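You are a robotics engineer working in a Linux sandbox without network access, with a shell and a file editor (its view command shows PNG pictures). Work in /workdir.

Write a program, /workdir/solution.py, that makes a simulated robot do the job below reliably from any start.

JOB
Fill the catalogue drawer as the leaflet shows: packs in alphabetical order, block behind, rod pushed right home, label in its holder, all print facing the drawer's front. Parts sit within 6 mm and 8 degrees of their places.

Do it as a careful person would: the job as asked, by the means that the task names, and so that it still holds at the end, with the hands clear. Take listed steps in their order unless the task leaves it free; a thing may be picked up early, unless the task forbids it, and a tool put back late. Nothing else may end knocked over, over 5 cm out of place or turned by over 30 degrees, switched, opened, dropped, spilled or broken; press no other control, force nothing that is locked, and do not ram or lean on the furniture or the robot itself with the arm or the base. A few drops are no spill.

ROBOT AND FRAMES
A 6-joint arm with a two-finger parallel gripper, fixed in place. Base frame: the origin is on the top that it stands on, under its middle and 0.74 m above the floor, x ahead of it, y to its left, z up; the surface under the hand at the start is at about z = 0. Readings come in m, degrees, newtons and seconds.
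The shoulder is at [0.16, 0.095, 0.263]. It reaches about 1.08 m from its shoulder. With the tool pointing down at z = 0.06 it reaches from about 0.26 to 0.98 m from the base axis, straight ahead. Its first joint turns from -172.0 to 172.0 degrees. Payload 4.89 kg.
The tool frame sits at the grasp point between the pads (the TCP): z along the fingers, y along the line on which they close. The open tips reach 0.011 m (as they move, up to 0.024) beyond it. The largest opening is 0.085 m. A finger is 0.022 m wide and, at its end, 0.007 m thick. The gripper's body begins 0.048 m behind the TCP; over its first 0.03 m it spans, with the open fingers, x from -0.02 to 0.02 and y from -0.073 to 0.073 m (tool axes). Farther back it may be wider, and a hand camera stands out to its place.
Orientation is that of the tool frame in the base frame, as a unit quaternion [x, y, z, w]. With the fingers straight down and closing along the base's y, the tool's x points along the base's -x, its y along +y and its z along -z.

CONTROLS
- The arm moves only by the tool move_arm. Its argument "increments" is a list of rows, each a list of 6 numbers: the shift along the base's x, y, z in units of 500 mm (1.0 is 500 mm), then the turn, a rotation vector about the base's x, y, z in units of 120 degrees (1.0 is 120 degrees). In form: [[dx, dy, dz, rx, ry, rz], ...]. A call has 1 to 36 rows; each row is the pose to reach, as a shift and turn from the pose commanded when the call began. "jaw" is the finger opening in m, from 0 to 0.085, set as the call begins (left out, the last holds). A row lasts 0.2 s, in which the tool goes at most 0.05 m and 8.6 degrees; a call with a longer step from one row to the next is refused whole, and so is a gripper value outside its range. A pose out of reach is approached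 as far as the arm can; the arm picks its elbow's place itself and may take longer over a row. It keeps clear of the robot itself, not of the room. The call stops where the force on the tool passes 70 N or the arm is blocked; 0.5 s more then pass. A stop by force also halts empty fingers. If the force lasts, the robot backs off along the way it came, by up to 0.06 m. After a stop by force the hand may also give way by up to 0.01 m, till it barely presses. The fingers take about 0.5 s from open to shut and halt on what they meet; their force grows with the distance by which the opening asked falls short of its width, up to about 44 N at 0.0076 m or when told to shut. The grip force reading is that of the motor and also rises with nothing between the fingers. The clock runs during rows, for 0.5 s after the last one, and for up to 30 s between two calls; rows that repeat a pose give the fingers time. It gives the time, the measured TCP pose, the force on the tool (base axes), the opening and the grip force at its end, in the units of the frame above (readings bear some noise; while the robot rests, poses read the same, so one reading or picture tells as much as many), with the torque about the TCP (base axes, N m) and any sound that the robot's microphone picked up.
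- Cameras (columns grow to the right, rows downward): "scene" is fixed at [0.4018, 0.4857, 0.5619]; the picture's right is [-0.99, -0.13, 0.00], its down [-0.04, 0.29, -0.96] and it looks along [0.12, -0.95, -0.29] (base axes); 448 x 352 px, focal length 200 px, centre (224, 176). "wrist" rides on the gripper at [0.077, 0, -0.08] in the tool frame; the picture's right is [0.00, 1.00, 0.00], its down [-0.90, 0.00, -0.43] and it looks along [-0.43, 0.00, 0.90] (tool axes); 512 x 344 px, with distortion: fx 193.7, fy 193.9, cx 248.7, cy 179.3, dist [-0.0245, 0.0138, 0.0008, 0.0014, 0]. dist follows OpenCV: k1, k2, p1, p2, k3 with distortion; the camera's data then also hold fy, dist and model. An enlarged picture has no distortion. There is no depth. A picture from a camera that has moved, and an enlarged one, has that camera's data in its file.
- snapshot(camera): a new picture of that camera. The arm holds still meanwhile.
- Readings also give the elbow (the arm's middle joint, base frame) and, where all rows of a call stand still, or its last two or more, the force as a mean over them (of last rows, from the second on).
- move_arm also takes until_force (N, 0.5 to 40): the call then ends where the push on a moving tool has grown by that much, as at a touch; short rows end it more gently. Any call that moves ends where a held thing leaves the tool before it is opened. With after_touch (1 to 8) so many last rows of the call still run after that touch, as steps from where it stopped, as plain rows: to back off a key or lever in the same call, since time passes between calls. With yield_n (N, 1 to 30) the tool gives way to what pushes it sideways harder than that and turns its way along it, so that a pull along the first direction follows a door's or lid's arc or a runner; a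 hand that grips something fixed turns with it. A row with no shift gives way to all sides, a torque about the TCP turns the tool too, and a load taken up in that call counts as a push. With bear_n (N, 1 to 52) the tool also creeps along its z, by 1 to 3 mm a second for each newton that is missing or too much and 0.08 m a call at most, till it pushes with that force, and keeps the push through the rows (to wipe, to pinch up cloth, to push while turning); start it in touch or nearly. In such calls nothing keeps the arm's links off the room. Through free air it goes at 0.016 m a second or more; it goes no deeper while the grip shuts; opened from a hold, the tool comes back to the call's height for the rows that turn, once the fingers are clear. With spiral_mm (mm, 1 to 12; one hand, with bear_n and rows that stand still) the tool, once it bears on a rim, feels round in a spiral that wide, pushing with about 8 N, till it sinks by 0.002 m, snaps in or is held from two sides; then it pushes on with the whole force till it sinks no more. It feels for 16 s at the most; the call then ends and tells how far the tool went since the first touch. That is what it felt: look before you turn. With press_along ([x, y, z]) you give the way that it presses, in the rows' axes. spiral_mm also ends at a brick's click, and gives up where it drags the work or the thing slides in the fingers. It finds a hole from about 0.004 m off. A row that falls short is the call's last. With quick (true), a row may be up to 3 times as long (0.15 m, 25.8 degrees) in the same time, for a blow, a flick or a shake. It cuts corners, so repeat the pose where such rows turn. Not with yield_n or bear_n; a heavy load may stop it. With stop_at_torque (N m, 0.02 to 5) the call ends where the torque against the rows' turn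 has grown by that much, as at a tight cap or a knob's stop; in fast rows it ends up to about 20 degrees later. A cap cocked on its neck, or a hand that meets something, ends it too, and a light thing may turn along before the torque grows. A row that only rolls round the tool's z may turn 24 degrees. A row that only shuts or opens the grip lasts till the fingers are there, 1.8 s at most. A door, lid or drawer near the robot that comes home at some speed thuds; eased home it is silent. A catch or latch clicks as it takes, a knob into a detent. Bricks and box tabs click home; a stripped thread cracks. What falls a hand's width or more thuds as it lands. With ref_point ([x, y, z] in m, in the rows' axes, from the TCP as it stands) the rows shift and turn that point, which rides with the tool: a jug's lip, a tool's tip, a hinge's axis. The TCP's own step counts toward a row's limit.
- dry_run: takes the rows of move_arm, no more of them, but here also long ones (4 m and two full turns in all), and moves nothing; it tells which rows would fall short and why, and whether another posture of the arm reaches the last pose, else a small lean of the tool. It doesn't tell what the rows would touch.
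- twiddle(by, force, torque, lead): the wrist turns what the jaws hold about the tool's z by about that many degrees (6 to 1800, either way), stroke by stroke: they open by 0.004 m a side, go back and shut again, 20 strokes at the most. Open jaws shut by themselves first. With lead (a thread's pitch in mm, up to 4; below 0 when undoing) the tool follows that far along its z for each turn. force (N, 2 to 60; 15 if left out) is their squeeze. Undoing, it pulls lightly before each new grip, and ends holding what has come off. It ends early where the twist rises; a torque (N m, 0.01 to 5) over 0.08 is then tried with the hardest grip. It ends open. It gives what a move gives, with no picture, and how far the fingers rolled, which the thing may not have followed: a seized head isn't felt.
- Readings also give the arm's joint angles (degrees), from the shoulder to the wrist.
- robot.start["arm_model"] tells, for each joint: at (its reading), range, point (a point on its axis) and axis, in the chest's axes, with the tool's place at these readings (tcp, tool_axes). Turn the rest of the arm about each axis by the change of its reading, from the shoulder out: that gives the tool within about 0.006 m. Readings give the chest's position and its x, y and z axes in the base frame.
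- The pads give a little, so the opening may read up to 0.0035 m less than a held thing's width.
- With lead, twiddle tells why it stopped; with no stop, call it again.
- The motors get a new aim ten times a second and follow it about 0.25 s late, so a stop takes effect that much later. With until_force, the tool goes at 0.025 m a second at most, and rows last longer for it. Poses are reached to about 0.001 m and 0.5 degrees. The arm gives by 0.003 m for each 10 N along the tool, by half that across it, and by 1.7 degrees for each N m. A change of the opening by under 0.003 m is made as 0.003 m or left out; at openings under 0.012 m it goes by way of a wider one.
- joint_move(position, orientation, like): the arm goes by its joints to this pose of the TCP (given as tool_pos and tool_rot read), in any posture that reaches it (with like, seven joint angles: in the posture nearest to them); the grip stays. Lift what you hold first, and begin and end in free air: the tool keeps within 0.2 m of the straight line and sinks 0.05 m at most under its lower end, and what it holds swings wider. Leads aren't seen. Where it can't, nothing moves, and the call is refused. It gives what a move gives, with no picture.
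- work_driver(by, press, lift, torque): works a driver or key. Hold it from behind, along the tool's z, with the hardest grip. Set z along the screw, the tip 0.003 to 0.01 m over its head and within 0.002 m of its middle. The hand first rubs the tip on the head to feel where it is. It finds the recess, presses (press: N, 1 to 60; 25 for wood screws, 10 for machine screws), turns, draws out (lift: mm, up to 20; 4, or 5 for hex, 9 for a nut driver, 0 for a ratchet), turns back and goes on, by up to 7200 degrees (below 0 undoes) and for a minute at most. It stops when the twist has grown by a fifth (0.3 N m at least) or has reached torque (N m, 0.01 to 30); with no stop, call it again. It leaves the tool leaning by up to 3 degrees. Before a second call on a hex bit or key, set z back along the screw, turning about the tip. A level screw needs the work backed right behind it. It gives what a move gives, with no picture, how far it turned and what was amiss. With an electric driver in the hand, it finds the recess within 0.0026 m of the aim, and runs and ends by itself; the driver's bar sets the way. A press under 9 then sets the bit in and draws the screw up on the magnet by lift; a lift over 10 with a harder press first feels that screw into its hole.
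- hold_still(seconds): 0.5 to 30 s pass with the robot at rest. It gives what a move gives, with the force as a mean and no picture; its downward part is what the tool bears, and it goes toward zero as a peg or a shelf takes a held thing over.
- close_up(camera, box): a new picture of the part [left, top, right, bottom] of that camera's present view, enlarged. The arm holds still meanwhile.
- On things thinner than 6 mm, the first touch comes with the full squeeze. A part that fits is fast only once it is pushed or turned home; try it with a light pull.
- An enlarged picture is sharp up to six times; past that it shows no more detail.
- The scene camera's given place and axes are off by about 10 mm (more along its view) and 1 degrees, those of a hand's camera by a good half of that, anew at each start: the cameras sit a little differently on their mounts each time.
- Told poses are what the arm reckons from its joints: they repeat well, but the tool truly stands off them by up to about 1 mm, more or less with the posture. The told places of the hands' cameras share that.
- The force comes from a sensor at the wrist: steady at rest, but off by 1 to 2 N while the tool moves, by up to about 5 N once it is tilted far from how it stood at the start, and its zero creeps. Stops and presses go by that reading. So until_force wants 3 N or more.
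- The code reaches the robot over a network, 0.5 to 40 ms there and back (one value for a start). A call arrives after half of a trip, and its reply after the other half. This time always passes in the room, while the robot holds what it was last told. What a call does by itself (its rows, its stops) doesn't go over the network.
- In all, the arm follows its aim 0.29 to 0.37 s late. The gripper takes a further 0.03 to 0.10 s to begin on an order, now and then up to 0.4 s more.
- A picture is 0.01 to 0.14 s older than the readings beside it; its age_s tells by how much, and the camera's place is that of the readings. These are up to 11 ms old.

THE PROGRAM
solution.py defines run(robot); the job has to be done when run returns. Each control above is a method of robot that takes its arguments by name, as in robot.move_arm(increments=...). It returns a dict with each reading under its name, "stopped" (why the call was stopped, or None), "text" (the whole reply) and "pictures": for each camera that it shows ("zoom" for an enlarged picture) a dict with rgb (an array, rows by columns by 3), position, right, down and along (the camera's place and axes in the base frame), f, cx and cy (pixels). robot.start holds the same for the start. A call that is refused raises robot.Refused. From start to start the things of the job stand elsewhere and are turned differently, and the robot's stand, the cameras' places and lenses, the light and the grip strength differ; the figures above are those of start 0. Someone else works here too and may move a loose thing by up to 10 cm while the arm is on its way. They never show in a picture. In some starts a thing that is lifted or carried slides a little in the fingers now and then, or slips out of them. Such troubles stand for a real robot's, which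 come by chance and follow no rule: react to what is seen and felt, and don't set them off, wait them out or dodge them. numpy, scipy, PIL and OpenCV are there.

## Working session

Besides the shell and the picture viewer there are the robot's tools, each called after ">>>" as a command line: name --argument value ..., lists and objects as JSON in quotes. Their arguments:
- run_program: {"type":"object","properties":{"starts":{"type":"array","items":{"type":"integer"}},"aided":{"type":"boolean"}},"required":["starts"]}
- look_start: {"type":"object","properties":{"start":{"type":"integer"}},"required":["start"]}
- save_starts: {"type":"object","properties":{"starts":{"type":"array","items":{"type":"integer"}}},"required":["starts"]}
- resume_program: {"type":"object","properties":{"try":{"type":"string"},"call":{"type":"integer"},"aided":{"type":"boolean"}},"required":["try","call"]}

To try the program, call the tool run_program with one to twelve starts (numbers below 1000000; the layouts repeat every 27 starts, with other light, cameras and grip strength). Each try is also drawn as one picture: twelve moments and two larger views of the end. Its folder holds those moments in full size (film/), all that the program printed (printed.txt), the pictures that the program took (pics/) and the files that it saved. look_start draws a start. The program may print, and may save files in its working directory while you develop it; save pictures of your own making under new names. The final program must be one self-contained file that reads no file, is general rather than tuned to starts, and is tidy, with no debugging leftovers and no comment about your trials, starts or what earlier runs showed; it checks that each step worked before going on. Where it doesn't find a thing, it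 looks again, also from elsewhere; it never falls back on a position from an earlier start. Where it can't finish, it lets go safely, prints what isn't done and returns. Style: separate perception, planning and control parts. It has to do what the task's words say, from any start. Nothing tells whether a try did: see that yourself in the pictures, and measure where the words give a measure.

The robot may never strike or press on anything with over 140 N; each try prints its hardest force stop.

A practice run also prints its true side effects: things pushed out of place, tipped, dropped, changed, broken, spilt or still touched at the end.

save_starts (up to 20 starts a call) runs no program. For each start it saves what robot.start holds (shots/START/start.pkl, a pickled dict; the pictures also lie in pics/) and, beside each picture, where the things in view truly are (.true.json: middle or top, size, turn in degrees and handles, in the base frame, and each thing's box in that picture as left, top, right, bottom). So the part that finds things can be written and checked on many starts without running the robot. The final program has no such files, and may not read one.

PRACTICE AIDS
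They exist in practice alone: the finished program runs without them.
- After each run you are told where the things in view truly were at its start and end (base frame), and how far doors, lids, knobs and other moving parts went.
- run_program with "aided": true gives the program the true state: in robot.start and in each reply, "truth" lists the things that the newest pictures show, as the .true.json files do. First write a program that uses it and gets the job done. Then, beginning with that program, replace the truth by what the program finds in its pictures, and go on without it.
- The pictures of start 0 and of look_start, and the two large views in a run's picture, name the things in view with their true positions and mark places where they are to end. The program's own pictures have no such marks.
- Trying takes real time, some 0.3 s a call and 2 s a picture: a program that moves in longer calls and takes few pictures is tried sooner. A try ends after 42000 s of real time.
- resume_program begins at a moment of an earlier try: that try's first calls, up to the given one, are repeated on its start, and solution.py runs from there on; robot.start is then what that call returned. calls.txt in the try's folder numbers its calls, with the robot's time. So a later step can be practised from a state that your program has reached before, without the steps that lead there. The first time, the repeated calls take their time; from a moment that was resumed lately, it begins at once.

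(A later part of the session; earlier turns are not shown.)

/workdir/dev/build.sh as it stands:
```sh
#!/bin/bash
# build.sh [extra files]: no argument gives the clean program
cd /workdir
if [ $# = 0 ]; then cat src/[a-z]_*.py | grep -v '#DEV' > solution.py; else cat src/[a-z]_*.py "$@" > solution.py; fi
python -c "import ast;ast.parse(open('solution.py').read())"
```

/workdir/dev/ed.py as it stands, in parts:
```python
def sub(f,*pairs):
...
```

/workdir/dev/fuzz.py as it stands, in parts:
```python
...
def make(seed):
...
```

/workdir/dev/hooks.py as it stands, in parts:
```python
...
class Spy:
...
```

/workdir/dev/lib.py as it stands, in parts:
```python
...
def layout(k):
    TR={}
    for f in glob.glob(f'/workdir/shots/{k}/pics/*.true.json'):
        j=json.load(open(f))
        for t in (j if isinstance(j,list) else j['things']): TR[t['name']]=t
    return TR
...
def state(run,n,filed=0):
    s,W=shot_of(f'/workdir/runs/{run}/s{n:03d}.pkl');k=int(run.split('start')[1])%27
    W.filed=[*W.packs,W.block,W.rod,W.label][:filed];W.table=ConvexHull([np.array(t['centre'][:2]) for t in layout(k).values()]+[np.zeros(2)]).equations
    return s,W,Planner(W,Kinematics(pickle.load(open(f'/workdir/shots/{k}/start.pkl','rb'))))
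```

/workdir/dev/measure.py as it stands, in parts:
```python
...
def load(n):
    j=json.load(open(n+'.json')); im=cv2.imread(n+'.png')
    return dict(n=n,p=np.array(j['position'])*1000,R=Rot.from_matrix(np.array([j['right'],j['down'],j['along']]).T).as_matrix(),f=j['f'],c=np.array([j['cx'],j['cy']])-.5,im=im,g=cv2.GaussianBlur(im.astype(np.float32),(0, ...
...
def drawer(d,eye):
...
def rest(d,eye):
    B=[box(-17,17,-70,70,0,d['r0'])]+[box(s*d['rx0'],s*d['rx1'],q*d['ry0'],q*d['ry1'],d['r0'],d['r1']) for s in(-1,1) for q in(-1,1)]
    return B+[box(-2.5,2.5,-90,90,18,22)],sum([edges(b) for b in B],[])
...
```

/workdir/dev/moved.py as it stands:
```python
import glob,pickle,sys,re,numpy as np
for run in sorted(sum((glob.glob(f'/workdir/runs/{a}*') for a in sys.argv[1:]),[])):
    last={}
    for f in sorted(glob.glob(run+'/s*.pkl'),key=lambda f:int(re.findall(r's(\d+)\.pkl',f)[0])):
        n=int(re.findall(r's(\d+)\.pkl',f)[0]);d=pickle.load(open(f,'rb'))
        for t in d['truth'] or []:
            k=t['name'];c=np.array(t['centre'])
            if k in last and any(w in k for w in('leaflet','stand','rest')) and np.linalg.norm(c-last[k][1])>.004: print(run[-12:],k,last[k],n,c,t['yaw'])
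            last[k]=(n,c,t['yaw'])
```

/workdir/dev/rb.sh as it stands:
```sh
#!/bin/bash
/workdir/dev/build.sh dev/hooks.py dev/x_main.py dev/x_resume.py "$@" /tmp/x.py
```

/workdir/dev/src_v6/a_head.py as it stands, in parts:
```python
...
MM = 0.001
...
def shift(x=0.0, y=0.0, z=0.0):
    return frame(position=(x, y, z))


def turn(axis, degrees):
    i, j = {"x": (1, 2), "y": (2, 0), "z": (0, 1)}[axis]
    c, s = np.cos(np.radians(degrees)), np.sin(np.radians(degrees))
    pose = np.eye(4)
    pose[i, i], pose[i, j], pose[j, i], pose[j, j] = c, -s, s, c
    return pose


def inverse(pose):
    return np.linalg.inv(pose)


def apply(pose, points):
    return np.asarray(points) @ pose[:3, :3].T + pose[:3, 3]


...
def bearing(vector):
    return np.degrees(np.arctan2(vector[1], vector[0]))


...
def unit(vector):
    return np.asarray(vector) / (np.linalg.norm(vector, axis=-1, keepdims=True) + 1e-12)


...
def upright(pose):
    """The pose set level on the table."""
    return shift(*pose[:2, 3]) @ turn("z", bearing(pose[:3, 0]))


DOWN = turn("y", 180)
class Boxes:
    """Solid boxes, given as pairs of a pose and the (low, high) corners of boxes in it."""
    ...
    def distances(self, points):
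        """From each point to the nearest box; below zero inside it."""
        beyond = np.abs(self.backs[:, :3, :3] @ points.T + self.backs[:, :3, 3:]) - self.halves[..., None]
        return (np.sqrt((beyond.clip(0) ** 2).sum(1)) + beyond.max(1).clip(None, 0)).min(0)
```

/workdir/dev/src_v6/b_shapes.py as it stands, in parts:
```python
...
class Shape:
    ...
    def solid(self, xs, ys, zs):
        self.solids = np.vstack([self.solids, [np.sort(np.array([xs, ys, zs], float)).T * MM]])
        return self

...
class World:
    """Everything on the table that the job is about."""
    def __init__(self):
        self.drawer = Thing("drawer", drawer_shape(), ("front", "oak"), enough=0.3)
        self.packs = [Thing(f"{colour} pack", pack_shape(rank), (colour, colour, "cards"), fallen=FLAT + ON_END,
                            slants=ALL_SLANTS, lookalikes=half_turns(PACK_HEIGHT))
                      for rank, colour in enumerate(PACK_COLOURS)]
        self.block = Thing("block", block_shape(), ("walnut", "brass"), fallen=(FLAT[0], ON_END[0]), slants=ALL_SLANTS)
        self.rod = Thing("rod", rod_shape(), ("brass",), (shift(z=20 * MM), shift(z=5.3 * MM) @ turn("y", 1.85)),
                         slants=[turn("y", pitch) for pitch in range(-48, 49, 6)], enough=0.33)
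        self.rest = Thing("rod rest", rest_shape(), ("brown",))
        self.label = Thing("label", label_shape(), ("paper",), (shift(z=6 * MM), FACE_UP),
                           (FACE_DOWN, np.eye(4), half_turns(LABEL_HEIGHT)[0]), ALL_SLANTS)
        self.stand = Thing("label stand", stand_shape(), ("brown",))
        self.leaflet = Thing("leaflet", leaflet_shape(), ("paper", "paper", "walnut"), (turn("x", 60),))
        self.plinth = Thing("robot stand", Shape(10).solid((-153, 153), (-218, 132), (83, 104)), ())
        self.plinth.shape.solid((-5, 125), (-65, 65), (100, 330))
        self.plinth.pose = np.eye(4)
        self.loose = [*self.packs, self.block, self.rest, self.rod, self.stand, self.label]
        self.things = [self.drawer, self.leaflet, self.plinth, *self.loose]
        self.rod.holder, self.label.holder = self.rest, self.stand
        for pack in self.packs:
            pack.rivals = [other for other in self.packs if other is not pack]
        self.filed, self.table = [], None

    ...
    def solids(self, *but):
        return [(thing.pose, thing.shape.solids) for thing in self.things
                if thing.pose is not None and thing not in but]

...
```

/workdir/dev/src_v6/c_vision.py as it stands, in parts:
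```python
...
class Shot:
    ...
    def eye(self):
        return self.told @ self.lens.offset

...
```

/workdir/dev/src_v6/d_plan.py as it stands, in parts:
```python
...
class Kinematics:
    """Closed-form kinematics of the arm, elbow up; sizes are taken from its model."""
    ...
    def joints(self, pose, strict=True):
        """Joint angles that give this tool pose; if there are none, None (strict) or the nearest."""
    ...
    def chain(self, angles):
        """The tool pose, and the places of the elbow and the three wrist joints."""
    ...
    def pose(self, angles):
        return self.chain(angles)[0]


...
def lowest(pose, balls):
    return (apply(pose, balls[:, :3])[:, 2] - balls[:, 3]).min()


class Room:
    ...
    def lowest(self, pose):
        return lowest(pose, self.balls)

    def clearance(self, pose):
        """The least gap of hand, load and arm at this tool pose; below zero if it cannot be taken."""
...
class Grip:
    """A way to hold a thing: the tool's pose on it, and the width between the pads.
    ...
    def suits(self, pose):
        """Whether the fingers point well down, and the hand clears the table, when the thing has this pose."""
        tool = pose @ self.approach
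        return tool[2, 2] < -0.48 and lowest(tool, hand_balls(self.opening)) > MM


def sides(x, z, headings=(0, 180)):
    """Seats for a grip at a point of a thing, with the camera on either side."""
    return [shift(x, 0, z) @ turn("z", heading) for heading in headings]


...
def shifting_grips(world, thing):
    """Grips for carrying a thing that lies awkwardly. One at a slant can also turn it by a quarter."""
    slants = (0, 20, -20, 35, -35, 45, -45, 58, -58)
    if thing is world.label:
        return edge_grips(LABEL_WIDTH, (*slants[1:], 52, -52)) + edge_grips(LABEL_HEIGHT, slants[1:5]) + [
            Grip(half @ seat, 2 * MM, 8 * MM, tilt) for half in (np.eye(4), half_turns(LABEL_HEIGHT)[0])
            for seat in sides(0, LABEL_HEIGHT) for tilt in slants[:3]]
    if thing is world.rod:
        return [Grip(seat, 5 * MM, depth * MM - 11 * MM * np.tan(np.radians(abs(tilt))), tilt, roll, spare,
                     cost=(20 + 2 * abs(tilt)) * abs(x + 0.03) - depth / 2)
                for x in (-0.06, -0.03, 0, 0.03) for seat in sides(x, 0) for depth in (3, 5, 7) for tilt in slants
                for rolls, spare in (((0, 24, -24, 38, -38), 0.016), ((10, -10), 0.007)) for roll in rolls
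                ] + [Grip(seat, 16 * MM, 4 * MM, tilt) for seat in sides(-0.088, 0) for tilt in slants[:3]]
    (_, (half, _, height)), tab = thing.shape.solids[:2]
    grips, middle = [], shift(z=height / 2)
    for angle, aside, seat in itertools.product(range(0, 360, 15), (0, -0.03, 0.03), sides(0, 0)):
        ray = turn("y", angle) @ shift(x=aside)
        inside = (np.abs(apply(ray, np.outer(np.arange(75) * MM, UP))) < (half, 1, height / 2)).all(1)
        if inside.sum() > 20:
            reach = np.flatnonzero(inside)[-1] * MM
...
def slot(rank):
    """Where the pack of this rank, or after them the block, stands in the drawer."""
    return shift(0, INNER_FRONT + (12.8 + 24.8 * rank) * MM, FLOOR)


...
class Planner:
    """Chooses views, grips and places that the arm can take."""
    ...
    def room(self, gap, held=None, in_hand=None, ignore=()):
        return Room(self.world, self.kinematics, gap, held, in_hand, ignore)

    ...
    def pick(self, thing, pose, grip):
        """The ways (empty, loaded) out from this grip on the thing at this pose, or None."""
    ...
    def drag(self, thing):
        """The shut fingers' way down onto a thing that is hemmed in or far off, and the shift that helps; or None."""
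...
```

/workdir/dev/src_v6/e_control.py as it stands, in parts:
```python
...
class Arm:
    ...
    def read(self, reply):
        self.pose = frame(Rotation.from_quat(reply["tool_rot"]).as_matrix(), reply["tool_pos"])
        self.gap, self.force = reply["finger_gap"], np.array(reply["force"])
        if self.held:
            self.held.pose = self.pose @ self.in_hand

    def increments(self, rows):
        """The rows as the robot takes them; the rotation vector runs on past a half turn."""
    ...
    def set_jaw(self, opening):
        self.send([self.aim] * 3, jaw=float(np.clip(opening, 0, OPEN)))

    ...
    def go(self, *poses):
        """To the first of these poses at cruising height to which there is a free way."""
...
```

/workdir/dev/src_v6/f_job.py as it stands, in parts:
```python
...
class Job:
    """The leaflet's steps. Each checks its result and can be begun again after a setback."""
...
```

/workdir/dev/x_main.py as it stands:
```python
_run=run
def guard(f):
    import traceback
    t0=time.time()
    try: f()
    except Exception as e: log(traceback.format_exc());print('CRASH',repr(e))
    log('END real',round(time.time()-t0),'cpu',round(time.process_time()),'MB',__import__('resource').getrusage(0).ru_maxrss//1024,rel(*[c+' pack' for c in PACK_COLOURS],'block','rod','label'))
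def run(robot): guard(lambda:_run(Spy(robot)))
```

View /workdir/runs/085_start309/film.png

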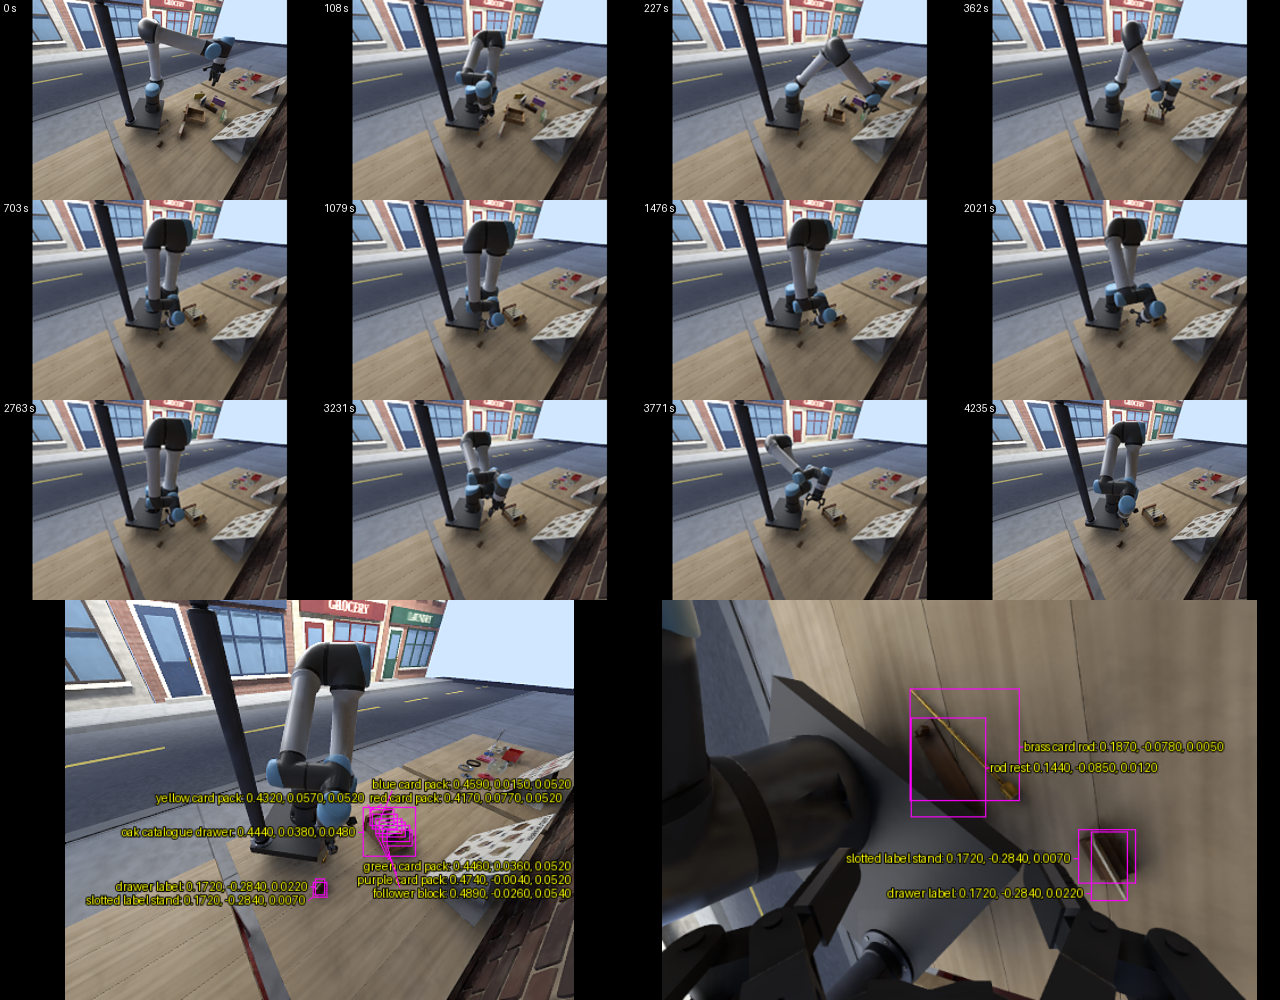

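```bash
cd /workdir && grep -vE "s (move_arm|dry_run|close_up|snapshot)$" runs/085_start309/calls.txt | head -20; sed -n 225,400p runs/085_start309/calls.txt | grep -v dry_run| awk '{printf "%s:%d:%s ", $1,$2,substr($4,1,1)} END{print ""}'; python - <<'E'
exec(open('/workdir/dev/lib.py').read())
for k in (12,17):
  TR=layout(k)
  for n in ('brass card rod','rod rest'): print(k,n,TR.get(n,{}).get('centre'),TR.get(n,{}).get('yaw'))
E
```

```text
226:399:m 227:401:m 228:406:m 229:412:m 230:415:m 231:420:m 232:422:m 233:425:m 234:427:m 236:429:m 237:429:c 239:432:m 240:432:c 242:434:m 243:434:c 245:438:m 246:438:c 248:445:m 249:446:m 250:452:m 251:457:m 252:461:m 253:466:m 254:468:m 255:471:m 256:473:m 258:475:m 259:475:c 261:477:m 262:477:c 264:480:m 265:480:c 267:485:m 268:485:c 270:490:m 271:493:m 272:495:m 273:501:m 274:507:m 275:510:m 276:515:m 277:517:m 278:520:m 279:522:m 281:524:m 282:524:c 284:526:m 285:526:c 287:529:m 288:529:c 290:533:m 291:533:c 293:540:m 294:541:m 295:547:m 296:552:m 297:556:m 298:561:m 299:563:m 300:566:m 301:568:m 303:570:m 304:570:c 306:572:m 307:572:c 309:575:m 310:575:c 312:579:m 313:579:c 315:584:m 316:586:m 317:592:m 318:598:m 319:601:m 320:605:m 321:608:m 322:610:m 323:612:m 325:614:m 326:614:c 328:617:m 329:617:c 331:619:m 332:619:c 334:623:m 335:623:c 337:627:m 338:627:c 340:630:m 341:630:c 343:633:m 344:633:c 346:638:m 347:638:c 349:644:m 350:646:m 351:652:m 352:658:m 353:661:m 354:666:m 355:668:m 356:671:m 357:672:m 359:674:m 360:674:c 362:677:m 363:677:c 365:679:m 366:679:c 368:684:m 369:684:c 371:689:m 372:690:m 373:696:m 374:703:m 375:705:m 376:710:m 377:712:m 378:715:m 379:717:m 381:718:m 382:719:c 384:721:m 385:721:c 387:724:m 388:724:c 390:728:m 391:728:c 393:733:m 394:735:m 395:741:m 396:747:m 397:749:m 398:754:m 399:756:m 400:759:m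 
12 brass card rod [0.199, -0.13, 0.005] -36.0
12 rod rest None None
17 brass card rod [0.179, -0.223, 0.005] 91.0
17 rod rest [0.25, -0.18, 0.012] 180.0
```

```bash
cd /workdir && for d in runs/*_start{12,120,147,174,201}; do [ -f $d/log.txt ] && { echo "== $d"; grep -E "rod rest" $d/log.txt | head -3 | cut -c1-170; awk '/STEP start_rod/{p=1} /STEP thread_rod/{p=0} p' $d/log.txt | grep -E "SETBACK|DRAG|SETDOWN|gripped|SLIDE|accept3 rod" | cut -c1-150 | head -12; }; done | tail -60
```

```text
== runs/036_start12
[28 61] accept rod rest [0.48 0.48 0.48] [161.94 -92.7   11.51] -135.0 T[163. -92.  12.] y-135.0 t0
== runs/045_start120
[29 81] accept rod rest [0.44 0.44 0.43] [162.72 -91.89  11.51] 45.1 T[163. -92.  12.] y-135.0 t0
[192 455] accept rod rest [0.48] [162.64 -92.07  11.51] 45.2 T[163. -92.  12.] y-135.0 t0
[152 370] SLIDE [  0.24  -0.1   -0.64   0.     0.01 -45.  ] cpu 67
[158 384] gripped drawer 0.018 [-1.2 -0.6  0.4] [-0.24 -0.11 -0.2   0.33  0.15  0.01]
[162 392] SETBACK the rod cannot be reached
[171 409] accept3 rod [0.54] [ 198.49 -129.74    5.08] 54.0 T[ 199. -130.    5.] y-36.0 t2
[177 426] gripped rod 0.0049 [ 1.1 -1.  -2. ] [-0.08 -0.19 -0.4  -0.09 -0.14 -0.06]
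[178 430] SETDOWN rod [ 0.29 -0.16  0.01] [-0.03  0.    1.  ]
[184 441] SETBACK stopped in row 5: the force on the tool passed its limit at 80 N (the readings are from after the stop); the commanded pose is now t
[188 449] SETBACK the rod is not where it was
[206 479] accept3 rod [0.58] [ 308.33 -107.55    5.2 ] 68.7 T[ 309. -107.    5.] y-21.0 t2
[211 493] gripped rod 0.0049 [-0.4 -1.2  0.8] [-0.11  0.16  0.01  0.11 -0.01 -0.26]
[212 497] SETDOWN rod [ 0.34 -0.14  0.01] [-0.03  0.    1.  ]
[228 532] accept3 rod [0.52] [ 337.64 -137.82    5.42] 68.4 T[ 338. -138.    5.] y-22.0 t2
== runs/047_start120
[107 81] accept rod rest [0.61 0.61 0.61] [159.57 -94.52  11.51] -135.0 T[163. -92.  12.] y-135.0 t0
== runs/048_start120
[60 81] accept rod rest [0.67 0.67 0.59] [162.15 -91.81  11.51] 45.1 T[163. -92.  12.] y-135.0 t0
[215 367] SLIDE [  0.21  -0.1   -0.77  -0.02   0.05 -45.  ] cpu 45
[221 376] gripped drawer 0.018 [ 0.4 -0.8  1. ] [ 0.1   0.01 -0.64 -0.01  0.05  0.12]
[225 383] SETBACK the rod cannot be reached
[238 400] accept3 rod [0.63] [ 198.5  -129.9     5.22] 54.0 T[ 199. -130.    5.] y-36.0 t2
[238 400] SETBACK the rod cannot be reached
[250 415] accept3 rod [0.69] [ 198.46 -130.35    2.42] 53.7 [-0.05  0.    1.  ] T[ 199. -130.    5.] y-36.0 t2
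[257 432] gripped rod 0.0049 [ 0.8 -1.3 -2.3] [-0.58 -0.01 -0.46  0.01  0.04  0.15]
[258 433] SETDOWN rod [ 0.29 -0.16  0.01] [-0.03  0.    1.  ]
[279 468] accept3 rod [0.59] [ 289.8  -157.98    5.34] 68.1 T[ 290. -158.    5.] y-22.0 t2
[286 487] gripped rod 0.0049 [-0.6 -1.1  0.4] [-0.13 -0.16 -0.09 -0.14  0.06 -0.08]
== runs/057_start147
[59 86] accept rod rest [0.57 0.56 0.56] [162.31 -92.19  11.5 ] 45.2 T[163. -92.  12.] y-135.0 t0
[211 390] SLIDE [  0.17  -0.09  -0.38  -0.03   0.1  -45.  ] cpu 97
[217 401] gripped drawer 0.018 [-2.6  1.4  0.4] [ 0.07 -0.51 -0.    0.12 -0.24  0.07]
[221 410] SETBACK the rod cannot be reached
[234 432] accept3 rod [0.51] [ 197.69 -130.      5.56] 53.6 T[ 199. -130.    5.] y-36.0 t2
[241 451] gripped rod 0.0047 [-1.6  2.2  1.4] [-0.09  0.11  0.03  0.24  0.09 -0.09]
[242 453] SETDOWN rod [ 0.29 -0.16  0.01] [-0.03  0.    1.  ]
[258 484] accept3 rod [0.48] [ 287.   -160.65    5.79] 68.1 T[ 288. -161.    5.] y-22.0 t2
[265 505] gripped rod 0.0047 [-0.5  0.6  0.2] [ 0.37 -0.15  0.17  0.05  0.18 -0.06]
== runs/069_start201
[60 84] accept rod rest [0.57 0.57 0.57] [160.2  -94.04  11.51] 45.1 T[163. -92.  12.] y-135.0 t0
[241 384] SLIDE [  0.18  -0.06  -0.69   0.02   0.09 -45.  ] cpu 52
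[247 393] gripped drawer 0.018 [-1.9  0.7  0.4] [ 0.39 -0.32 -0.46  0.01 -0.01  0.08]
[251 400] SETBACK the rod cannot be reached
[264 416] accept3 rod [0.56] [ 197.54 -129.64    5.81] 53.7 T[ 199. -130.    5.] y-36.0 t2
[264 416] SETBACK the rod cannot be reached
[276 431] accept3 rod [0.65] [ 197.39 -130.6     5.18] 53.8 T[ 199. -130.    5.] y-36.0 t2
[283 447] gripped rod 0.0048 [ 0.3 -3.4 -0.5] [-0.35 -0.02  0.16 -0.14  0.18  0.11]
[284 448] SETDOWN rod [ 0.29 -0.16  0.01] [-0.03  0.    1.  ]
[306 484] accept3 rod [0.59] [ 287.32 -160.66    5.22] 68.8 T[ 288. -160.    5.] y-21.0 t2
[313 502] gripped rod 0.0048 [0.3 0.4 0.3] [-0.48 -0.53 -0.06  0.09 -0.16  0.09]
```

```bash
cd /workdir && sed -n 12,40p dev/lib.py | cut -c1-220; ls runs/069_start201/s2[4-7]*.pkl | tr '\n' ' '; cat > /tmp/t.py <<'E'
exec(open('/workdir/dev/lib.py').read())
s,W,P=state('069_start201',264,6)
rod=W.rod;print(rod.pose,W.rest.pose[:3,3])
G=shifting_grips(W,rod);print(len(G),sum(g.suits(rod.pose) for g in G),[ (round(g.cost,1),g.roll) for g in G if g.suits(rod.pose) and P.pick(rod,rod.pose,g)])
out=[]
for x in (-0.088,-0.06,-0.03,0,0.03,0.06,0.08):
  for h,seat in enumerate(sides(x,0)):
    for tilt in range(-60,61,10):
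      for roll in range(-60,61,10):
        best=None
        for depth in (3,5,7):
          g=Grip(seat,5*MM,depth*MM-11*MM*np.tan(np.radians(abs(tilt))),tilt,roll,0.010) if x>-0.08 else Grip(seat,16*MM,depth*MM-11*MM*np.tan(np.radians(abs(tilt))),tilt,roll,0.010)
          if g.suits(rod.pose) and P.pick(rod,rod.pose,g): best=depth
        if best: out.append((x,h,tilt,roll,best))
print(out)
E
time python /tmp/t.py
```

```text
    P=shift(*t['centre'][:2])@turn('z',t['yaw'])
    if th.name=='drawer': return P@shift(y=-.0777)
    if th.name=='leaflet': P=P@shift(y=-.096)
    if th.name=='rod': return P@turn('z',90)@th.stances[t['centre'][2]<.01]
    return P@th.stances[0]
def load(run):
    d=pickle.load(open(run+'/data.pkl','rb'));TR={}
    for x in d:
        for t in x['truth']: TR[t['name']]=t
    lens=Lens(d[1]['pic'],d[1]['tool']);S=[]
    for x in d[1:]:
        s=Shot(x['pic'],lens,x['tool'],x['gap']);s.tag=x['tag'];S.append(s);lens.mounts.append(inverse(s.tool)@s.told)
    lens.learn_table([s for s in S if s.tag=='sweep'])
    return lens,S,TR
def tw(P): x=to_twist(P);return np.r_[x[:3]*1000,np.degrees(x[3:])]
def draw(shot,items,solids=(),k=1):
    im=cv2.resize(np.clip(shot.rgb,0,255).astype('u1'),None,fx=k,fy=k,interpolation=cv2.INTER_CUBIC)
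    for shape,pose in items:
        if pose is None: continue
        a=Aspect(shot,shape,pose,solids)
        for u in (shot.project(apply(pose,a.points))+.5)*k-.5: cv2.circle(im,tuple(np.round(u*16).astype(int)),8,(0,255,0),-1,cv2.LINE_AA,4)
    return im
def save(T,cols,name='/workdir/pics/m.png'):
    h=max(t.shape[0] for t in T);w=max(t.shape[1] for t in T)
    T=[np.pad(t,((0,h-t.shape[0]),(0,w-t.shape[1]),(0,0))) for t in T];T+=[T[0]*0]*(-len(T)%cols)
    cv2.imwrite(name,np.vstack([np.hstack(T[i:i+cols]) for i in range(0,len(T),cols)])[...,::-1])
RUNS=['/workdir/runs/007_start0']+[os.path.dirname(f) for f in sorted(glob.glob('/workdir/runs/009*/data.pkl'))]
def layout(k):
    TR={}
runs/069_start201/s240.pkl runs/069_start201/s241.pkl runs/069_start201/s244.pkl runs/069_start201/s251.pkl runs/069_start201/s255.pkl runs/069_start201/s258.pkl runs/069_start201/s261.pkl runs/069_start201/s264.pkl runs/069_start201/s267.pkl runs/069_start201/s270.pkl runs/069_start201/s273.pkl runs/069_start201/s276.pkl runs/069_start201/s279.pkl [[ 0.59 -0.81  0.02  0.2 ]
 [ 0.81  0.59  0.03 -0.13]
 [-0.03 -0.    1.    0.01]
 [ 0.    0.    0.    1.  ]] [ 0.16 -0.09  0.  ]
1518 221 [(8.1, 0), (8.1, 0)]
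[(0.03, 0, 50, 0, 3)]
real	0m0.976s
user	0m1.122s
sys	0m0.041s
```

```bash
cd /workdir && cat > /tmp/t.py <<'E'
exec(open('/workdir/dev/lib.py').read())
import collections
s,W,P=state('069_start201',264,6)
rod=W.rod;K=P.kinematics
def parts(R,pose):
    angles=K.joints(pose)
    if angles is None:
        q=K.joints(pose,False);return 'K'+''.join(str(i) for i in np.flatnonzero((q<K.low)|(q>K.high)))
    elbow, first, second, third = K.chain(angles)[1]
    links = np.vstack([np.linspace(elbow, first, 7), second, third])
    hand, radii = apply(pose, R.balls[:, :3]), R.balls[:, 3]
    upper_arm = np.linspace(K.shoulder, elbow, 8) + second - first
    to_self = np.linalg.norm(hand[:, None] - upper_arm, axis=2).min(1) - radii - 0.08
    v=dict(h=(R.distances(hand) - radii).min(),s=to_self.min(),l=R.distances(links).min()-.078,t=(hand[:, 2] - radii).min(),z=links[:, 2].min() - 0.09)
    return ''.join(k for k in v if v[k]<MM) or '.'
print(K.low,K.high)
for x in (-0.06,0,0.03,0.06,0.08):
  for h,seat in enumerate(sides(x,0)):
    for roll in (0,-12,12):
      row=[]
      for tilt in range(-60,61,10):
          g=Grip(seat,5*MM,0*MM-11*MM*np.tan(np.radians(abs(tilt))),tilt,roll,0.007)
          c=parts(P.room(g.opening),rod.pose@g.approach)
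          if c=='.' and P.pick(rod,rod.pose,g): c='OK'
          row.append(f'{c:4s}')
      print(f'{x:5.2f}',h,f'{roll:3d}',*row)
E
time python /tmp/t.py
```

```text
[-168.  -93.   14.  -64.   20. -173.] [120. 110. 162. 271. 160. 173.]
-0.06 0   0 K5   K5   hl   hl   K2   K2   K2   K2   K23  K2   K2   K2   l   
-0.06 0 -12 hlt  K5   K5   K25  K25  K25  K25  K125 K12  K12  K23  K2   l   
-0.06 0  12 hlt  hl   h    h    h    hl   K2   K2   K2   K2   K2   l    l   
-0.06 1   0 hlt  K2   K2   K2   K23  K2   K2   K2   K2   hl   hl   hl   hl  
-0.06 1 -12 hlt  hl   K2   K2   K2   K2   K2   hl   h    h    h    hl   hl  
-0.06 1  12 hlt  K2   K23  K12  K12  K12  K2   K2   K2   K2   hl   hl   hl  
 0.00 0   0 K5   hl   hl   K2   K2   K2   K2   K2   K2   K2   K2   l    hl  
 0.00 0 -12 hlt  K5   K25  K25  K25  K125 K125 K12  K12  K23  K2   K2   hl  
 0.00 0  12 hlt  h    h    h    hl   K2   K2   K2   K2   l    l    OK   hl  
 0.00 1   0 hlt  lt   K2   K2   K2   K2   K2   K2   K2   K2   hl   hl   hl  
 0.00 1 -12 hlt  t    l    l    K2   K2   K2   K2   hl   h    h    h    hl  
 0.00 1  12 hlt  K2   K2   K23  K12  K12  K12  K12  K2   K2   K2   hl   hl  
 0.03 0   0 K5   h    hl   K2   K2   K2   K2   K2   K2   K2   l    OK   hl  
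 0.03 0 -12 hlt  K5   K25  K25  K25  K125 K12  K12  K123 K2   K2   l    hlt 
 0.03 0  12 ht   h    h    hl   K2   K2   K2   K2   K2   l    OK   l    hlt 
 0.03 1   0 hlt  t    l    K2   K2   K2   K2   K2   K2   K2   hl   h    hl  
 0.03 1 -12 hlt  lt   OK   l    K2   K2   K2   K2   K2   hl   h    h    h   
 0.03 1  12 hlt  lt   K2   K2   K123 K12  K12  K12  K2   K2   K2   hl   hl  
 0.06 0   0 hlt  hl   K2   K2   K2   K2   K2   K2   K2   K2   OK   h    hl  
 0.06 0 -12 K5   K25  K25  K25  K125 K125 K12  K12  K2   K2   lt   ht   hlt 
 0.06 0  12 ht   h    h    hlt  K2   K2   K2   K2   lt   t    t    hlt  hlt 
 0.06 1   0 hlt  ht   h    K2   K2   K2   K2   K2   K2   K2   K2   hl   hl  
 0.06 1 -12 hlt  hlt  ht   t    lt   K2   K2   K2   K2   lt   h    h    h   
 0.06 1  12 hlt  ht   lt   K2   K2   K12  K12  K12  K12  K2   K2   K2   hl  
 0.08 0   0 hlt  hl   K2   K2   K2   K2   K2   K2   K2   l    h    h    hl  
 0.08 0 -12 K5   K25  K25  K25  K125 K12  K12  K123 K2   K2   t    ht   hlt 
 0.08 0  12 hlt  ht   hlt  K2   K2   K2   K2   lt   lt   t    ht   hlt  hlt 
 0.08 1   0 hlt  ht   h    hl   K2   K2   K2   K2   K2   K2   K2   hl   hl  
 0.08 1 -12 hlt  hlt  ht   ht   hlt  lt   K2   K2   K2   K2   hlt  ht   hlt 
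 0.08 1  12 hlt  ht   ht   K2   K2   K123 K12  K12  K12  K2   K2   K2   hlt 
real	0m0.665s
user	0m0.829s
sys	0m0.035s
```

```bash
cd /workdir && cat > /tmp/x.py <<'E'
def run(robot):
    robot=Spy(robot);J=Job(robot);K=J.planner.kinematics;A=J.arm
    A.go(K.pose([-55,10,135,130,90,0]));A.set_jaw(0.015)
    q0=K.joints(A.aim);rng=np.random.default_rng(0);out=[];R=A.room()
    while len(out)<1500:
        a=rng.uniform(-90,60);r=rng.uniform(.15,.26)
        T=shift(.06,0,rng.uniform(.025,.12))@turn('z',a)@shift(x=r)@turn('z',rng.uniform(-110,110))@turn('y',rng.uniform(0,55))@turn('z',rng.choice([0,180])+rng.normal(0,30))@DOWN
        q=K.joints(T)
        if q is None or not -0.05<R.clearance(T)<0.02 or R.lowest(T)<0.02 and R.clearance(T)>=R.lowest(T)-1e-9: continue
        mid=q+(3,0,0,0,0,0);mid[1]-=4;mid[2]-=22;mid[3]-=26
        route=[K.pose(x) for x in np.vstack([np.linspace(q0,mid,9)[1:],np.linspace(mid,q,4)[1:]])]
        out.append((q,robot.dry_run(increments=A.increments(route))['text']))
    pickle.dump(out,open('probe.pkl','wb'))
E
dev/rb.sh
```

```text
(no output)
```

>>> run_program --starts '[12]' --aided true

```text
start 12: the program ran to its end; ended at 66 s after 1503 calls; force stops 0; side effects: none; picture: runs/086_start12/film.png
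truly, at the start (base frame, m): oak catalogue drawer middle [0.445, 0.037, 0.048], turned -102.0 degrees; red card pack middle [0.329, -0.151, 0.046], turned -108.0 degrees; yellow card pack middle [0.549, 0.373, 0.046], turned -165.0 degrees; green card pack middle [0.728, 0.065, 0.046], turned -112.0 degrees; blue card pack middle [0.576, 0.285, 0.046], turned -126.0 degrees; purple card pack middle [0.752, 0.291, 0.046], turned 142.0 degrees; follower block middle [0.643, 0.178, 0.048], turned -42.0 degrees; brass card rod middle [0.199, -0.13, 0.005], turned -36.0 degrees; drawer label middle [0.172, -0.284, 0.022], turned -116.0 degrees
truly, at the end (base frame, m): oak catalogue drawer middle [0.445, 0.037, 0.048], turned -102.0 degrees; red card pack middle [0.329, -0.151, 0.046], turned -108.0 degrees; yellow card pack middle [0.549, 0.373, 0.046], turned -165.0 degrees; green card pack middle [0.728, 0.065, 0.046], turned -112.0 degrees; blue card pack middle [0.576, 0.285, 0.046], turned -126.0 degrees; purple card pack middle [0.752, 0.291, 0.046], turned 142.0 degrees; follower block middle [0.643, 0.178, 0.048], turned -42.0 degrees; brass card rod middle [0.199, -0.13, 0.005], turned -36.0 degrees; drawer label middle [0.172, -0.284, 0.022], turned -116.0 degrees; slotted label stand middle [0.172, -0.284, 0.007], turned -116.0 degrees; rod rest middle [0.163, -0.092, 0.012], turned -135.0 degrees; catalogue leaflet middle [0.78, -0.112, 0.133], turned -137.0 degrees
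```

```bash
cd /workdir && python - <<'E'
import pickle,re,collections
D=pickle.load(open('/workdir/runs/086_start12/probe.pkl','rb'))
for k,v in collections.Counter(re.sub(r'[\d.]+ (m|degrees)','#',t)[:170] for q,t in D).most_common(12): print(v,k)
E
```

```text
662 every row is in reach
363 would fall short: row 11 (row 11: the arm would meet the robot's body; short by # and #; no clear posture reaches the last pose from here; it does with the tool turned by
184 would fall short: row 11 (row 11: the arm would meet the robot's body; short by # and #; no clear posture reaches the last pose from here)
88 would fall short: row 10, 11 (row 10: the arm would meet the robot's body; short by # and #; no clear posture reaches the last pose from here)
37 would fall short: row 6, 7, 8, 9, 10, 11 (row 6: the arm would meet the robot's body; short by # and #; no clear posture reaches the last pose from here)
37 would fall short: row 8, 9, 10, 11 (row 8: the arm would meet the robot's body; short by # and #; no clear posture reaches the last pose from here)
27 would fall short: row 7, 8, 9, 10, 11 (row 7: the arm would meet the robot's body; short by # and #; no clear posture reaches the last pose from here)
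22 would fall short: row 9, 10, 11 (row 9: the arm would meet the robot's body; short by # and #; no clear posture reaches the last pose from here)
20 would fall short: row 10, 11 (row 10: the arm would meet the robot's body; short by # and #; no clear posture reaches the last pose from here; it does with the tool turne
19 would fall short: row 5, 6, 7, 8, 9, 10, 11 (row 5: the arm would meet the robot's body; short by # and #; no clear posture reaches the last pose from here)
12 would fall short: row 8, 9, 10, 11 (row 8: the arm would meet the robot's body; short by # and #; no clear posture reaches the last pose from here; it does with the tool 
8 would fall short: row 9, 10, 11 (row 9: the arm would meet the robot's body; short by # and #; no clear posture reaches the last pose from here; it does with the tool tur
```

```bash
cd /workdir && cat > /tmp/t.py <<'E'
exec(open('/workdir/dev/lib.py').read())
D=pickle.load(open('/workdir/runs/086_start12/probe.pkl','rb'))
st=pickle.load(open(f'/workdir/shots/12/start.pkl','rb'));W=World();P=Planner(W,Kinematics(st));K=P.kinematics;R=P.room(0.015)
plate=Boxes([(np.eye(4),W.plinth.shape.solids[:1])]).distances
def col(p): return np.hypot(np.hypot(p[:,0]-.06,p[:,1]),np.maximum(.104-p[:,2],0)+np.maximum(p[:,2]-.28,0))
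X=[];Y=[];C=[]
for q,t in D:
    if 'short: row 11' not in t and 'every' not in t: continue
    T,(e,f,s,th)=K.chain(q);hand,r=apply(T,R.balls[:,:3]),R.balls[:,3];fore=np.linspace(e,f,7)
    X.append([col(fore).min(),col(s[None])[0],col(th[None])[0],(col(hand)-r).min(),plate(fore).min(),plate(s[None])[0],plate(th[None])[0],(plate(hand)-r).min(),q[2]/1000]);Y.append('every' in t);C.append(R.clearance(T))
X=np.array(X)*1000;Y=np.array(Y);C=np.array(C)*1000
for lo in range(-50,20,5): m=(C>=lo)&(C<lo+5);print(lo,m.sum(),Y[m].mean().round(2))
print('ok mins',np.sort(X[Y],0)[:4]);print(X[Y].max(0))
th=np.sort(X[Y],0)[0]
m=(X[:,:8]>=th[:8]).all(1);print((m&~Y).sum(),(m&Y).sum())
from scipy.optimize import minimize
def loss(t): z=(X[:,:8]-t).min(1);return np.mean(np.logaddexp(0,-z*np.where(Y,1,-1)/2))
r=minimize(loss,th[:8],method='Powell');print(r.x,r.fun);z=(X[:,:8]-r.x).min(1);print(np.sort(z[~Y])[-20:],np.sort(z[Y])[:10]);print(X[~Y][np.argsort(-z[~Y])[:12]])
E
python /tmp/t.py
```

```text
-50 17 0.0
-45 17 0.0
-40 33 0.09
-35 71 0.11
-30 55 0.25
-25 86 0.31
-20 110 0.37
-15 142 0.39
-10 168 0.36
-5 133 0.65
0 122 0.92
5 96 0.98
10 89 0.99
15 71 1.0
ok mins [[138.85 192.81 247.18  99.44 111.4  141.71 123.72 -11.96 126.99]
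 [140.61 194.02 247.45 103.76 136.05 143.87 137.96 -11.67 127.38]
 [140.88 194.25 249.03 104.73 139.39 145.13 139.91 -10.12 127.77]
 [141.17 194.61 249.58 107.   139.43 147.22 140.12  -9.89 127.89]]
[331.13 387.13 444.9  239.35 295.26 295.79 315.43 130.45 159.94]
278 662
[143.7  193.34 255.32  72.52 113.52 140.33 125.87  -1.54] 0.23142501821322134
[ 2.97  3.03  3.9   3.96  4.22  4.54  4.95  5.91  6.12  9.15  9.33  9.87 10.21 11.36 12.06 12.99 15.26 17.47 17.87 19.91] [-10.42 -10.13  -8.59  -8.36  -8.14  -7.87  -7.07  -6.64  -6.29  -5.73]
[[176.1  221.13 275.22 129.48 246.42 267.63 235.    40.42 154.42]
 [176.65 221.67 273.19 132.29 273.84 282.75 273.89  19.16 154.02]
 [171.94 217.95 272.78 155.81 258.46 264.05 253.35  26.81 154.91]
 [209.88 250.94 333.   177.49 192.94 194.35 193.29  13.73 149.93]
 [166.56 213.73 268.31 145.29 249.51 256.97 244.18  23.31 155.78]
 [231.52 272.74 336.15 138.31 189.68 242.67 236.45  10.52 146.33]
 [301.29 348.8  411.33 234.51 228.54 250.51 239.78   9.82 133.41]
 [188.65 231.23 281.06 138.67 250.02 250.02 189.93   8.67 152.63]
 [282.02 324.99 393.   226.51 262.03 274.36 267.19   8.33 136.96]
 [155.31 205.07 264.64 130.34 245.86 254.43 252.1   30.98 157.37]
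 [210.15 251.28 327.46 170.75 198.37 239.17 236.34   7.61 149.8 ]
 [158.65 207.53 261.44 126.99 204.35 232.36 208.07  46.69 157.5 ]]
```

```bash
cd /workdir && python - <<'E'
exec(open('/workdir/dev/ed.py').read())
sub('src/b_shapes.py',("""        self.plinth.shape.solid((-5, 125), (-65, 65), (100, 330))
""","""        for long, wide in ((65, 30), (51, 51), (30, 65)):
            self.plinth.shape.solid((60 - long, 60 + long), (-wide, wide), (100, 330))
"""))
E
cat >> /tmp/t.py <<'E'
Q=np.array([q for q,t in D if 'short: row 11' in t or 'every' in t]);TT=[t for q,t in D if 'short: row 11' in t or 'every' in t]
for i in np.flatnonzero(~Y&(C>1)): print(Q[i].round(),C[i].round(),X[i][[0,7]].round(),(K.chain(Q[i])[1][1]*1000).round(),re.findall(r'by [\d.]+ m',TT[i]))
E
python /tmp/t.py | sed -n '5,14p;36,80p'
```

```text
-30 37 0.03
-25 63 0.17
-20 111 0.16
-15 141 0.21
-10 174 0.31
-5 137 0.62
0 144 0.91
5 103 0.98
10 90 0.99
15 83 1.0
[-12.  -6. 156. 113.  77.  11.] 4.0 [167.  23.] [209. -31. 347.] ['by 0.003 m']
[-56.  13. 150. 134. 123. -45.] 8.0 [210.   8.] [ 177. -176.  301.] ['by 0.01 m']
[-49.  20. 146. 121. 121. -56.] 11.0 [232.  11.] [ 216. -180.  283.] ['by 0.009 m']
[-82.  26. 139. 124. 111. 129.] 1.0 [273.   1.] [  98. -282.  267.] ['by 0.028 m']
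[-107.   14.  150.  143.  101.  -18.] 10.0 [210.  14.] [  -2. -202.  297.] ['by 0.033 m']
[-44.  16. 155. 137. 126. -47.] 2.0 [177.   2.] [ 188. -123.  284.] ['by 0.024 m']
[  2.  19. 160. 170. 128. 129.] 1.0 [145.  59.] [205.   5. 272.] ['by 0.003 m']
[-56.  12. 154. 142. 122. -87.] 4.0 [185.   4.] [ 162. -153.  298.] ['by 0.015 m']
[-65.   5. 149. 126. 113. 142.] 1.0 [210.   1.] [ 146. -188.  332.] ['by 0.011 m']
[-74.  25. 136. 116. 121.  -4.] 2.0 [293.   2.] [ 144. -299.  280.] ['by 0.016 m']
[-105.    8.  143.  119.   93.  -25.] 3.0 [250.   3.] [  -5. -243.  343.] ['by 0.007 m']/tmp/t.py:12: RuntimeWarning: Mean of empty slice.
  for lo in range(-50,20,5): m=(C>=lo)&(C<lo+5);print(lo,m.sum(),Y[m].mean().round(2))
numpy/_core/_methods.py:144: RuntimeWarning: invalid value encountered in scalar divide
  ret = ret.dtype.type(ret / rcount)
```

```bash
cd /workdir && cat > /tmp/t.py <<'E'
exec(open('/workdir/dev/lib.py').read())
import collections
s,W,P=state('069_start201',264,6)
rod=W.rod;P0=rod.pose;rng=np.random.default_rng(0)
G={(x,h,tilt,roll,depth,spare):Grip(seat,5*MM,depth*MM-11*MM*np.tan(np.radians(abs(tilt))),tilt,roll,spare) for x in (-0.06,-0.03,0,0.03,0.06) for h,seat in enumerate(sides(x,0)) for tilt in (0,20,-20,35,-35,40,-40,45,-45,52,-52,58,-58) for roll,spare in ((0,.016),(10,.007),(-10,.007),(15,.006),(-15,.006)) for depth in (1.5,3)}
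C=collections.Counter();n=[]
for i in range(12):
    rod.pose=shift(*rng.normal(0,[1e-3,1e-3,.3e-3]))@shift(.1985,-.130)@turn('z',54)@rod.stances[1]
    C.update(k for k,g in G.items() if g.suits(rod.pose) and P.pick(rod,rod.pose,g))
    n.append(sum(bool(g.suits(rod.pose) and P.pick(rod,rod.pose,g)) for g in shifting_grips(W,rod)))
print(n);print(C.most_common())
E
time python /tmp/t.py; cat dev/fuzz.py | cut -c1-200
```

```text
[2, 2, 2, 0, 0, 2, 2, 2, 2, 2, 2, 2]
[((-0.03, 0, 45, 15, 1.5, 0.006), 12), ((-0.03, 0, 52, 15, 1.5, 0.006), 12), ((-0.03, 1, -45, -15, 1.5, 0.006), 12), ((0, 0, 45, 10, 1.5, 0.007), 12), ((0, 1, -45, -10, 1.5, 0.007), 12), ((0.06, 0, 40, 0, 1.5, 0.016), 12), ((0.06, 0, 45, 0, 1.5, 0.016), 12), ((0.03, 0, 45, 0, 1.5, 0.016), 11), ((0.03, 1, -45, 0, 1.5, 0.016), 11), ((0.03, 0, 45, 0, 3, 0.016), 10), ((0.03, 1, -45, 0, 3, 0.016), 10), ((-0.03, 0, 52, 10, 1.5, 0.007), 6), ((-0.03, 0, 52, 10, 3, 0.007), 2), ((0.06, 0, 45, 0, 3, 0.016), 1)]
exec(open('/workdir/dev/lib.py').read())
import sys
def log(*a): pass
L=pickle.load(open('/workdir/dev/layouts.pkl','rb'))
def make(seed):
    g=np.random.default_rng(seed);k=g.integers(27);F,D=L[k];W=World()
    same=[d for f,d in L if apart(inverse(f),inverse(F))[0]<.15 and apart(f,F)[1]<10]
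    for t in [W.leaflet,W.drawer,*W.packs,W.block,W.rod,W.label]:
        for tries in range(500):
            d=same[g.integers(len(same))];p=upright(d[t.name])@t.stances[0];m=frame(position=apply(p,t.shape.middle)*(1,1,0))
            far=.07 if g.random()<.1 and t is not W.leaflet else .02
            p=F@about(m,shift(*g.uniform(-far,far,2))@turn('z',g.uniform(-20,20)*(t is not W.leaflet)))@p
            if t is W.rod and g.random()<.12: p=upright(p)@t.stances[1];h=None
            else: h=t.holder and upright(p)
            pts=apply(p,t.shape.points)
            if h is not None: pts=np.vstack([pts,apply(h,t.holder.shape.points)])
            if t is W.leaflet: break
            c=apply(p,t.shape.middle);under=Boxes([(np.eye(4),np.array([[[-.153,-.218,-1],[.153,.132,1]]]))]).distances
            if Boxes(W.solids()).distances(pts).min()>.012 and under(c[None])[0]>.02 and under(pts).min()>-.04 and np.hypot(*c[:2])<1.05 and W.is_plausible(t,p): break
        t.pose=p
        if t.holder: t.holder.pose=h
    W.mark_table()
    return W,Planner(W,Kinematics(pickle.load(open(f'/workdir/shots/{k}/start.pkl','rb'))))
def errand(P,t,g,c):
    if not P.can_deliver(t,g,c):
        P.world.put(P.world.drawer,P.handy_spot(lambda:P.can_deliver(t,g,c)));return 'slid+'+errand(P,t,g,c)
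    x=P.choose_grip(P.lookouts(0)[0],t,t.pose,[q for q in g if q.suits(t.pose)],lambda q:P.delivers(t,q,c))
    if x: return f'{x.cost:.0f}'
    d=P.detour(t,[q for q in plainest(g,12) if P.delivers(t,q,c)])
    return f'shift{np.degrees(np.arccos(-d[0][0].hold[2,2])):.0f}' if d else 'NONE'+'drag'*bool(P.drag(t))+str((t.middle[:2]*100).round())
if __name__=='__main__':
  for seed in range(*map(int,sys.argv[1:])) if len(sys.argv)>2 else eval(sys.argv[1]):
    W,P=make(seed);out=[];t0=time.time()
    try:
        for r,t in enumerate([*W.packs,W.block]):
            out.append(errand(P,t,*((pack_grips(),pack_course(r)) if r<5 else (block_grips(),block_course()))));t.pose=W.drawer.pose@slot(r);W.filed.append(t)
        home=W.drawer.pose
        if not P.can_thread():
            s=P.handy_spot(P.can_thread);out.append(f'slide{tw(inverse(W.drawer.pose@shift(y=.078))@s@shift(y=.078))[[0,1,5]].round().astype(int).tolist()}');W.put(W.drawer,s)
        out.append('rod:'+errand(P,W.rod,rod_grips(),rod_course()));W.rod.pose=W.drawer.pose@rod_at(ROD_HOME);W.filed.append(W.rod)
        out.append('label:'+errand(P,W.label,label_grips(),label_course()));W.label.pose=W.drawer.pose@LABEL_PLACE;W.filed.append(W.label)
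        if home is not W.drawer.pose and not P.slide(home): out.append('NOBACK')
    except Setback as e: out.append('NO '+str(e))
    print(seed,*out,f'{time.time()-t0:.0f}s',flush=True)
real	0m6.405s
user	0m6.575s
sys	0m0.032s
```

```bash
cd /workdir && python dev/moved.py 2>&1 | tail -30 | cut -c1-150; python - <<'E'
exec(open('/workdir/dev/ed.py').read())
sub('src/d_plan.py',("""                     cost=(20 + 2 * abs(tilt)) * abs(x + 0.03) - depth / 2)
                for x in (-0.06, -0.03, 0, 0.03) for seat in sides(x, 0) for depth in (3, 5, 7) for tilt in slants
""","""                     cost=(20 + 2 * abs(tilt)) * abs(x + 0.03) + 25 / depth ** 2)
                for x in (-0.06, -0.03, 0, 0.03, 0.045) for seat in sides(x, 0) for depth in (1.8, 3, 5, 7) for tilt in slants
"""))
E
cat > /tmp/t.py <<'E'
__name__='x';exec(open('/workdir/dev/fuzz.py').read())
import collections
C=collections.Counter()
for seed in range(*map(int,sys.argv[1:])):
    W,P=make(seed);g=np.random.default_rng(seed);rod=W.rod
    for r,t in enumerate([*W.packs,W.block]): t.pose=W.drawer.pose@slot(r);W.filed.append(t)
    p0=rod.pose;rod.pose=None
    while 1:
        p=shift(*(turn('z',g.uniform(0,360))[:3,0]*g.uniform(.03,.1)))@upright(p0)@turn('z',g.uniform(-25,25))@rod.stances[1]
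        if Boxes(W.solids()).distances(apply(p,rod.shape.points)).min()>.012: break
    rod.pose=p;G=[q for q in shifting_grips(W,rod) if q.suits(p)]
    n=sum(1 for _ in itertools.islice((q for q in G if P.pick(rod,p,q)),5));C[n]+=1
    if n==0:
        a=[sum(1 for _ in itertools.islice((q for q in G if P.pick(rod,shift(*unit(p[:3,0]*(1,1,0))*l)@p,q)),9)) for l in (-.15,-.12,-.09,-.06,-.03,.03,.06,.09,.12,.15)]
        d=P.drag(rod)
        print(seed,p[:2,3],round(bearing(p[:3,0])),a,d and (np.round(d[1]@p[:3,:3]*1000),np.round(apply(inverse(p),d[0][-1][:3,3])[0]*1000)),flush=True)
print(C)
E
(timeout 500 python /tmp/t.py 0 60 & timeout 500 python /tmp/t.py 60 120; wait)
```

```text
1 [ 0.1  -0.12] 42 [0, 0, 0, 0, 0, 0, 7, 8, 9, 9] (array([53., 28.,  2.]), np.float64(38.0))
6 [ 0.11 -0.05] 53 [0, 0, 0, 0, 0, 0, 9, 9, 9, 9] (array([59., -8.,  2.]), np.float64(48.0))
95 [ 0.12 -0.16] 54 [0, 0, 0, 0, 0, 1, 4, 9, 9, 9] (array([54., 27.,  2.]), np.float64(11.0))
103 [0.19 0.02] 90 [9, 4, 0, 0, 0, 0, 0, 0, 0, 0] (array([-30.,  52.,  -1.]), np.float64(1.0))
Counter({5: 58, 0: 2})
109 [ 0.11 -0.08] 82 [9, 9, 9, 9, 1, 0, 0, 0, 0, 0] None
Counter({5: 55, 0: 3, 2: 2})
```

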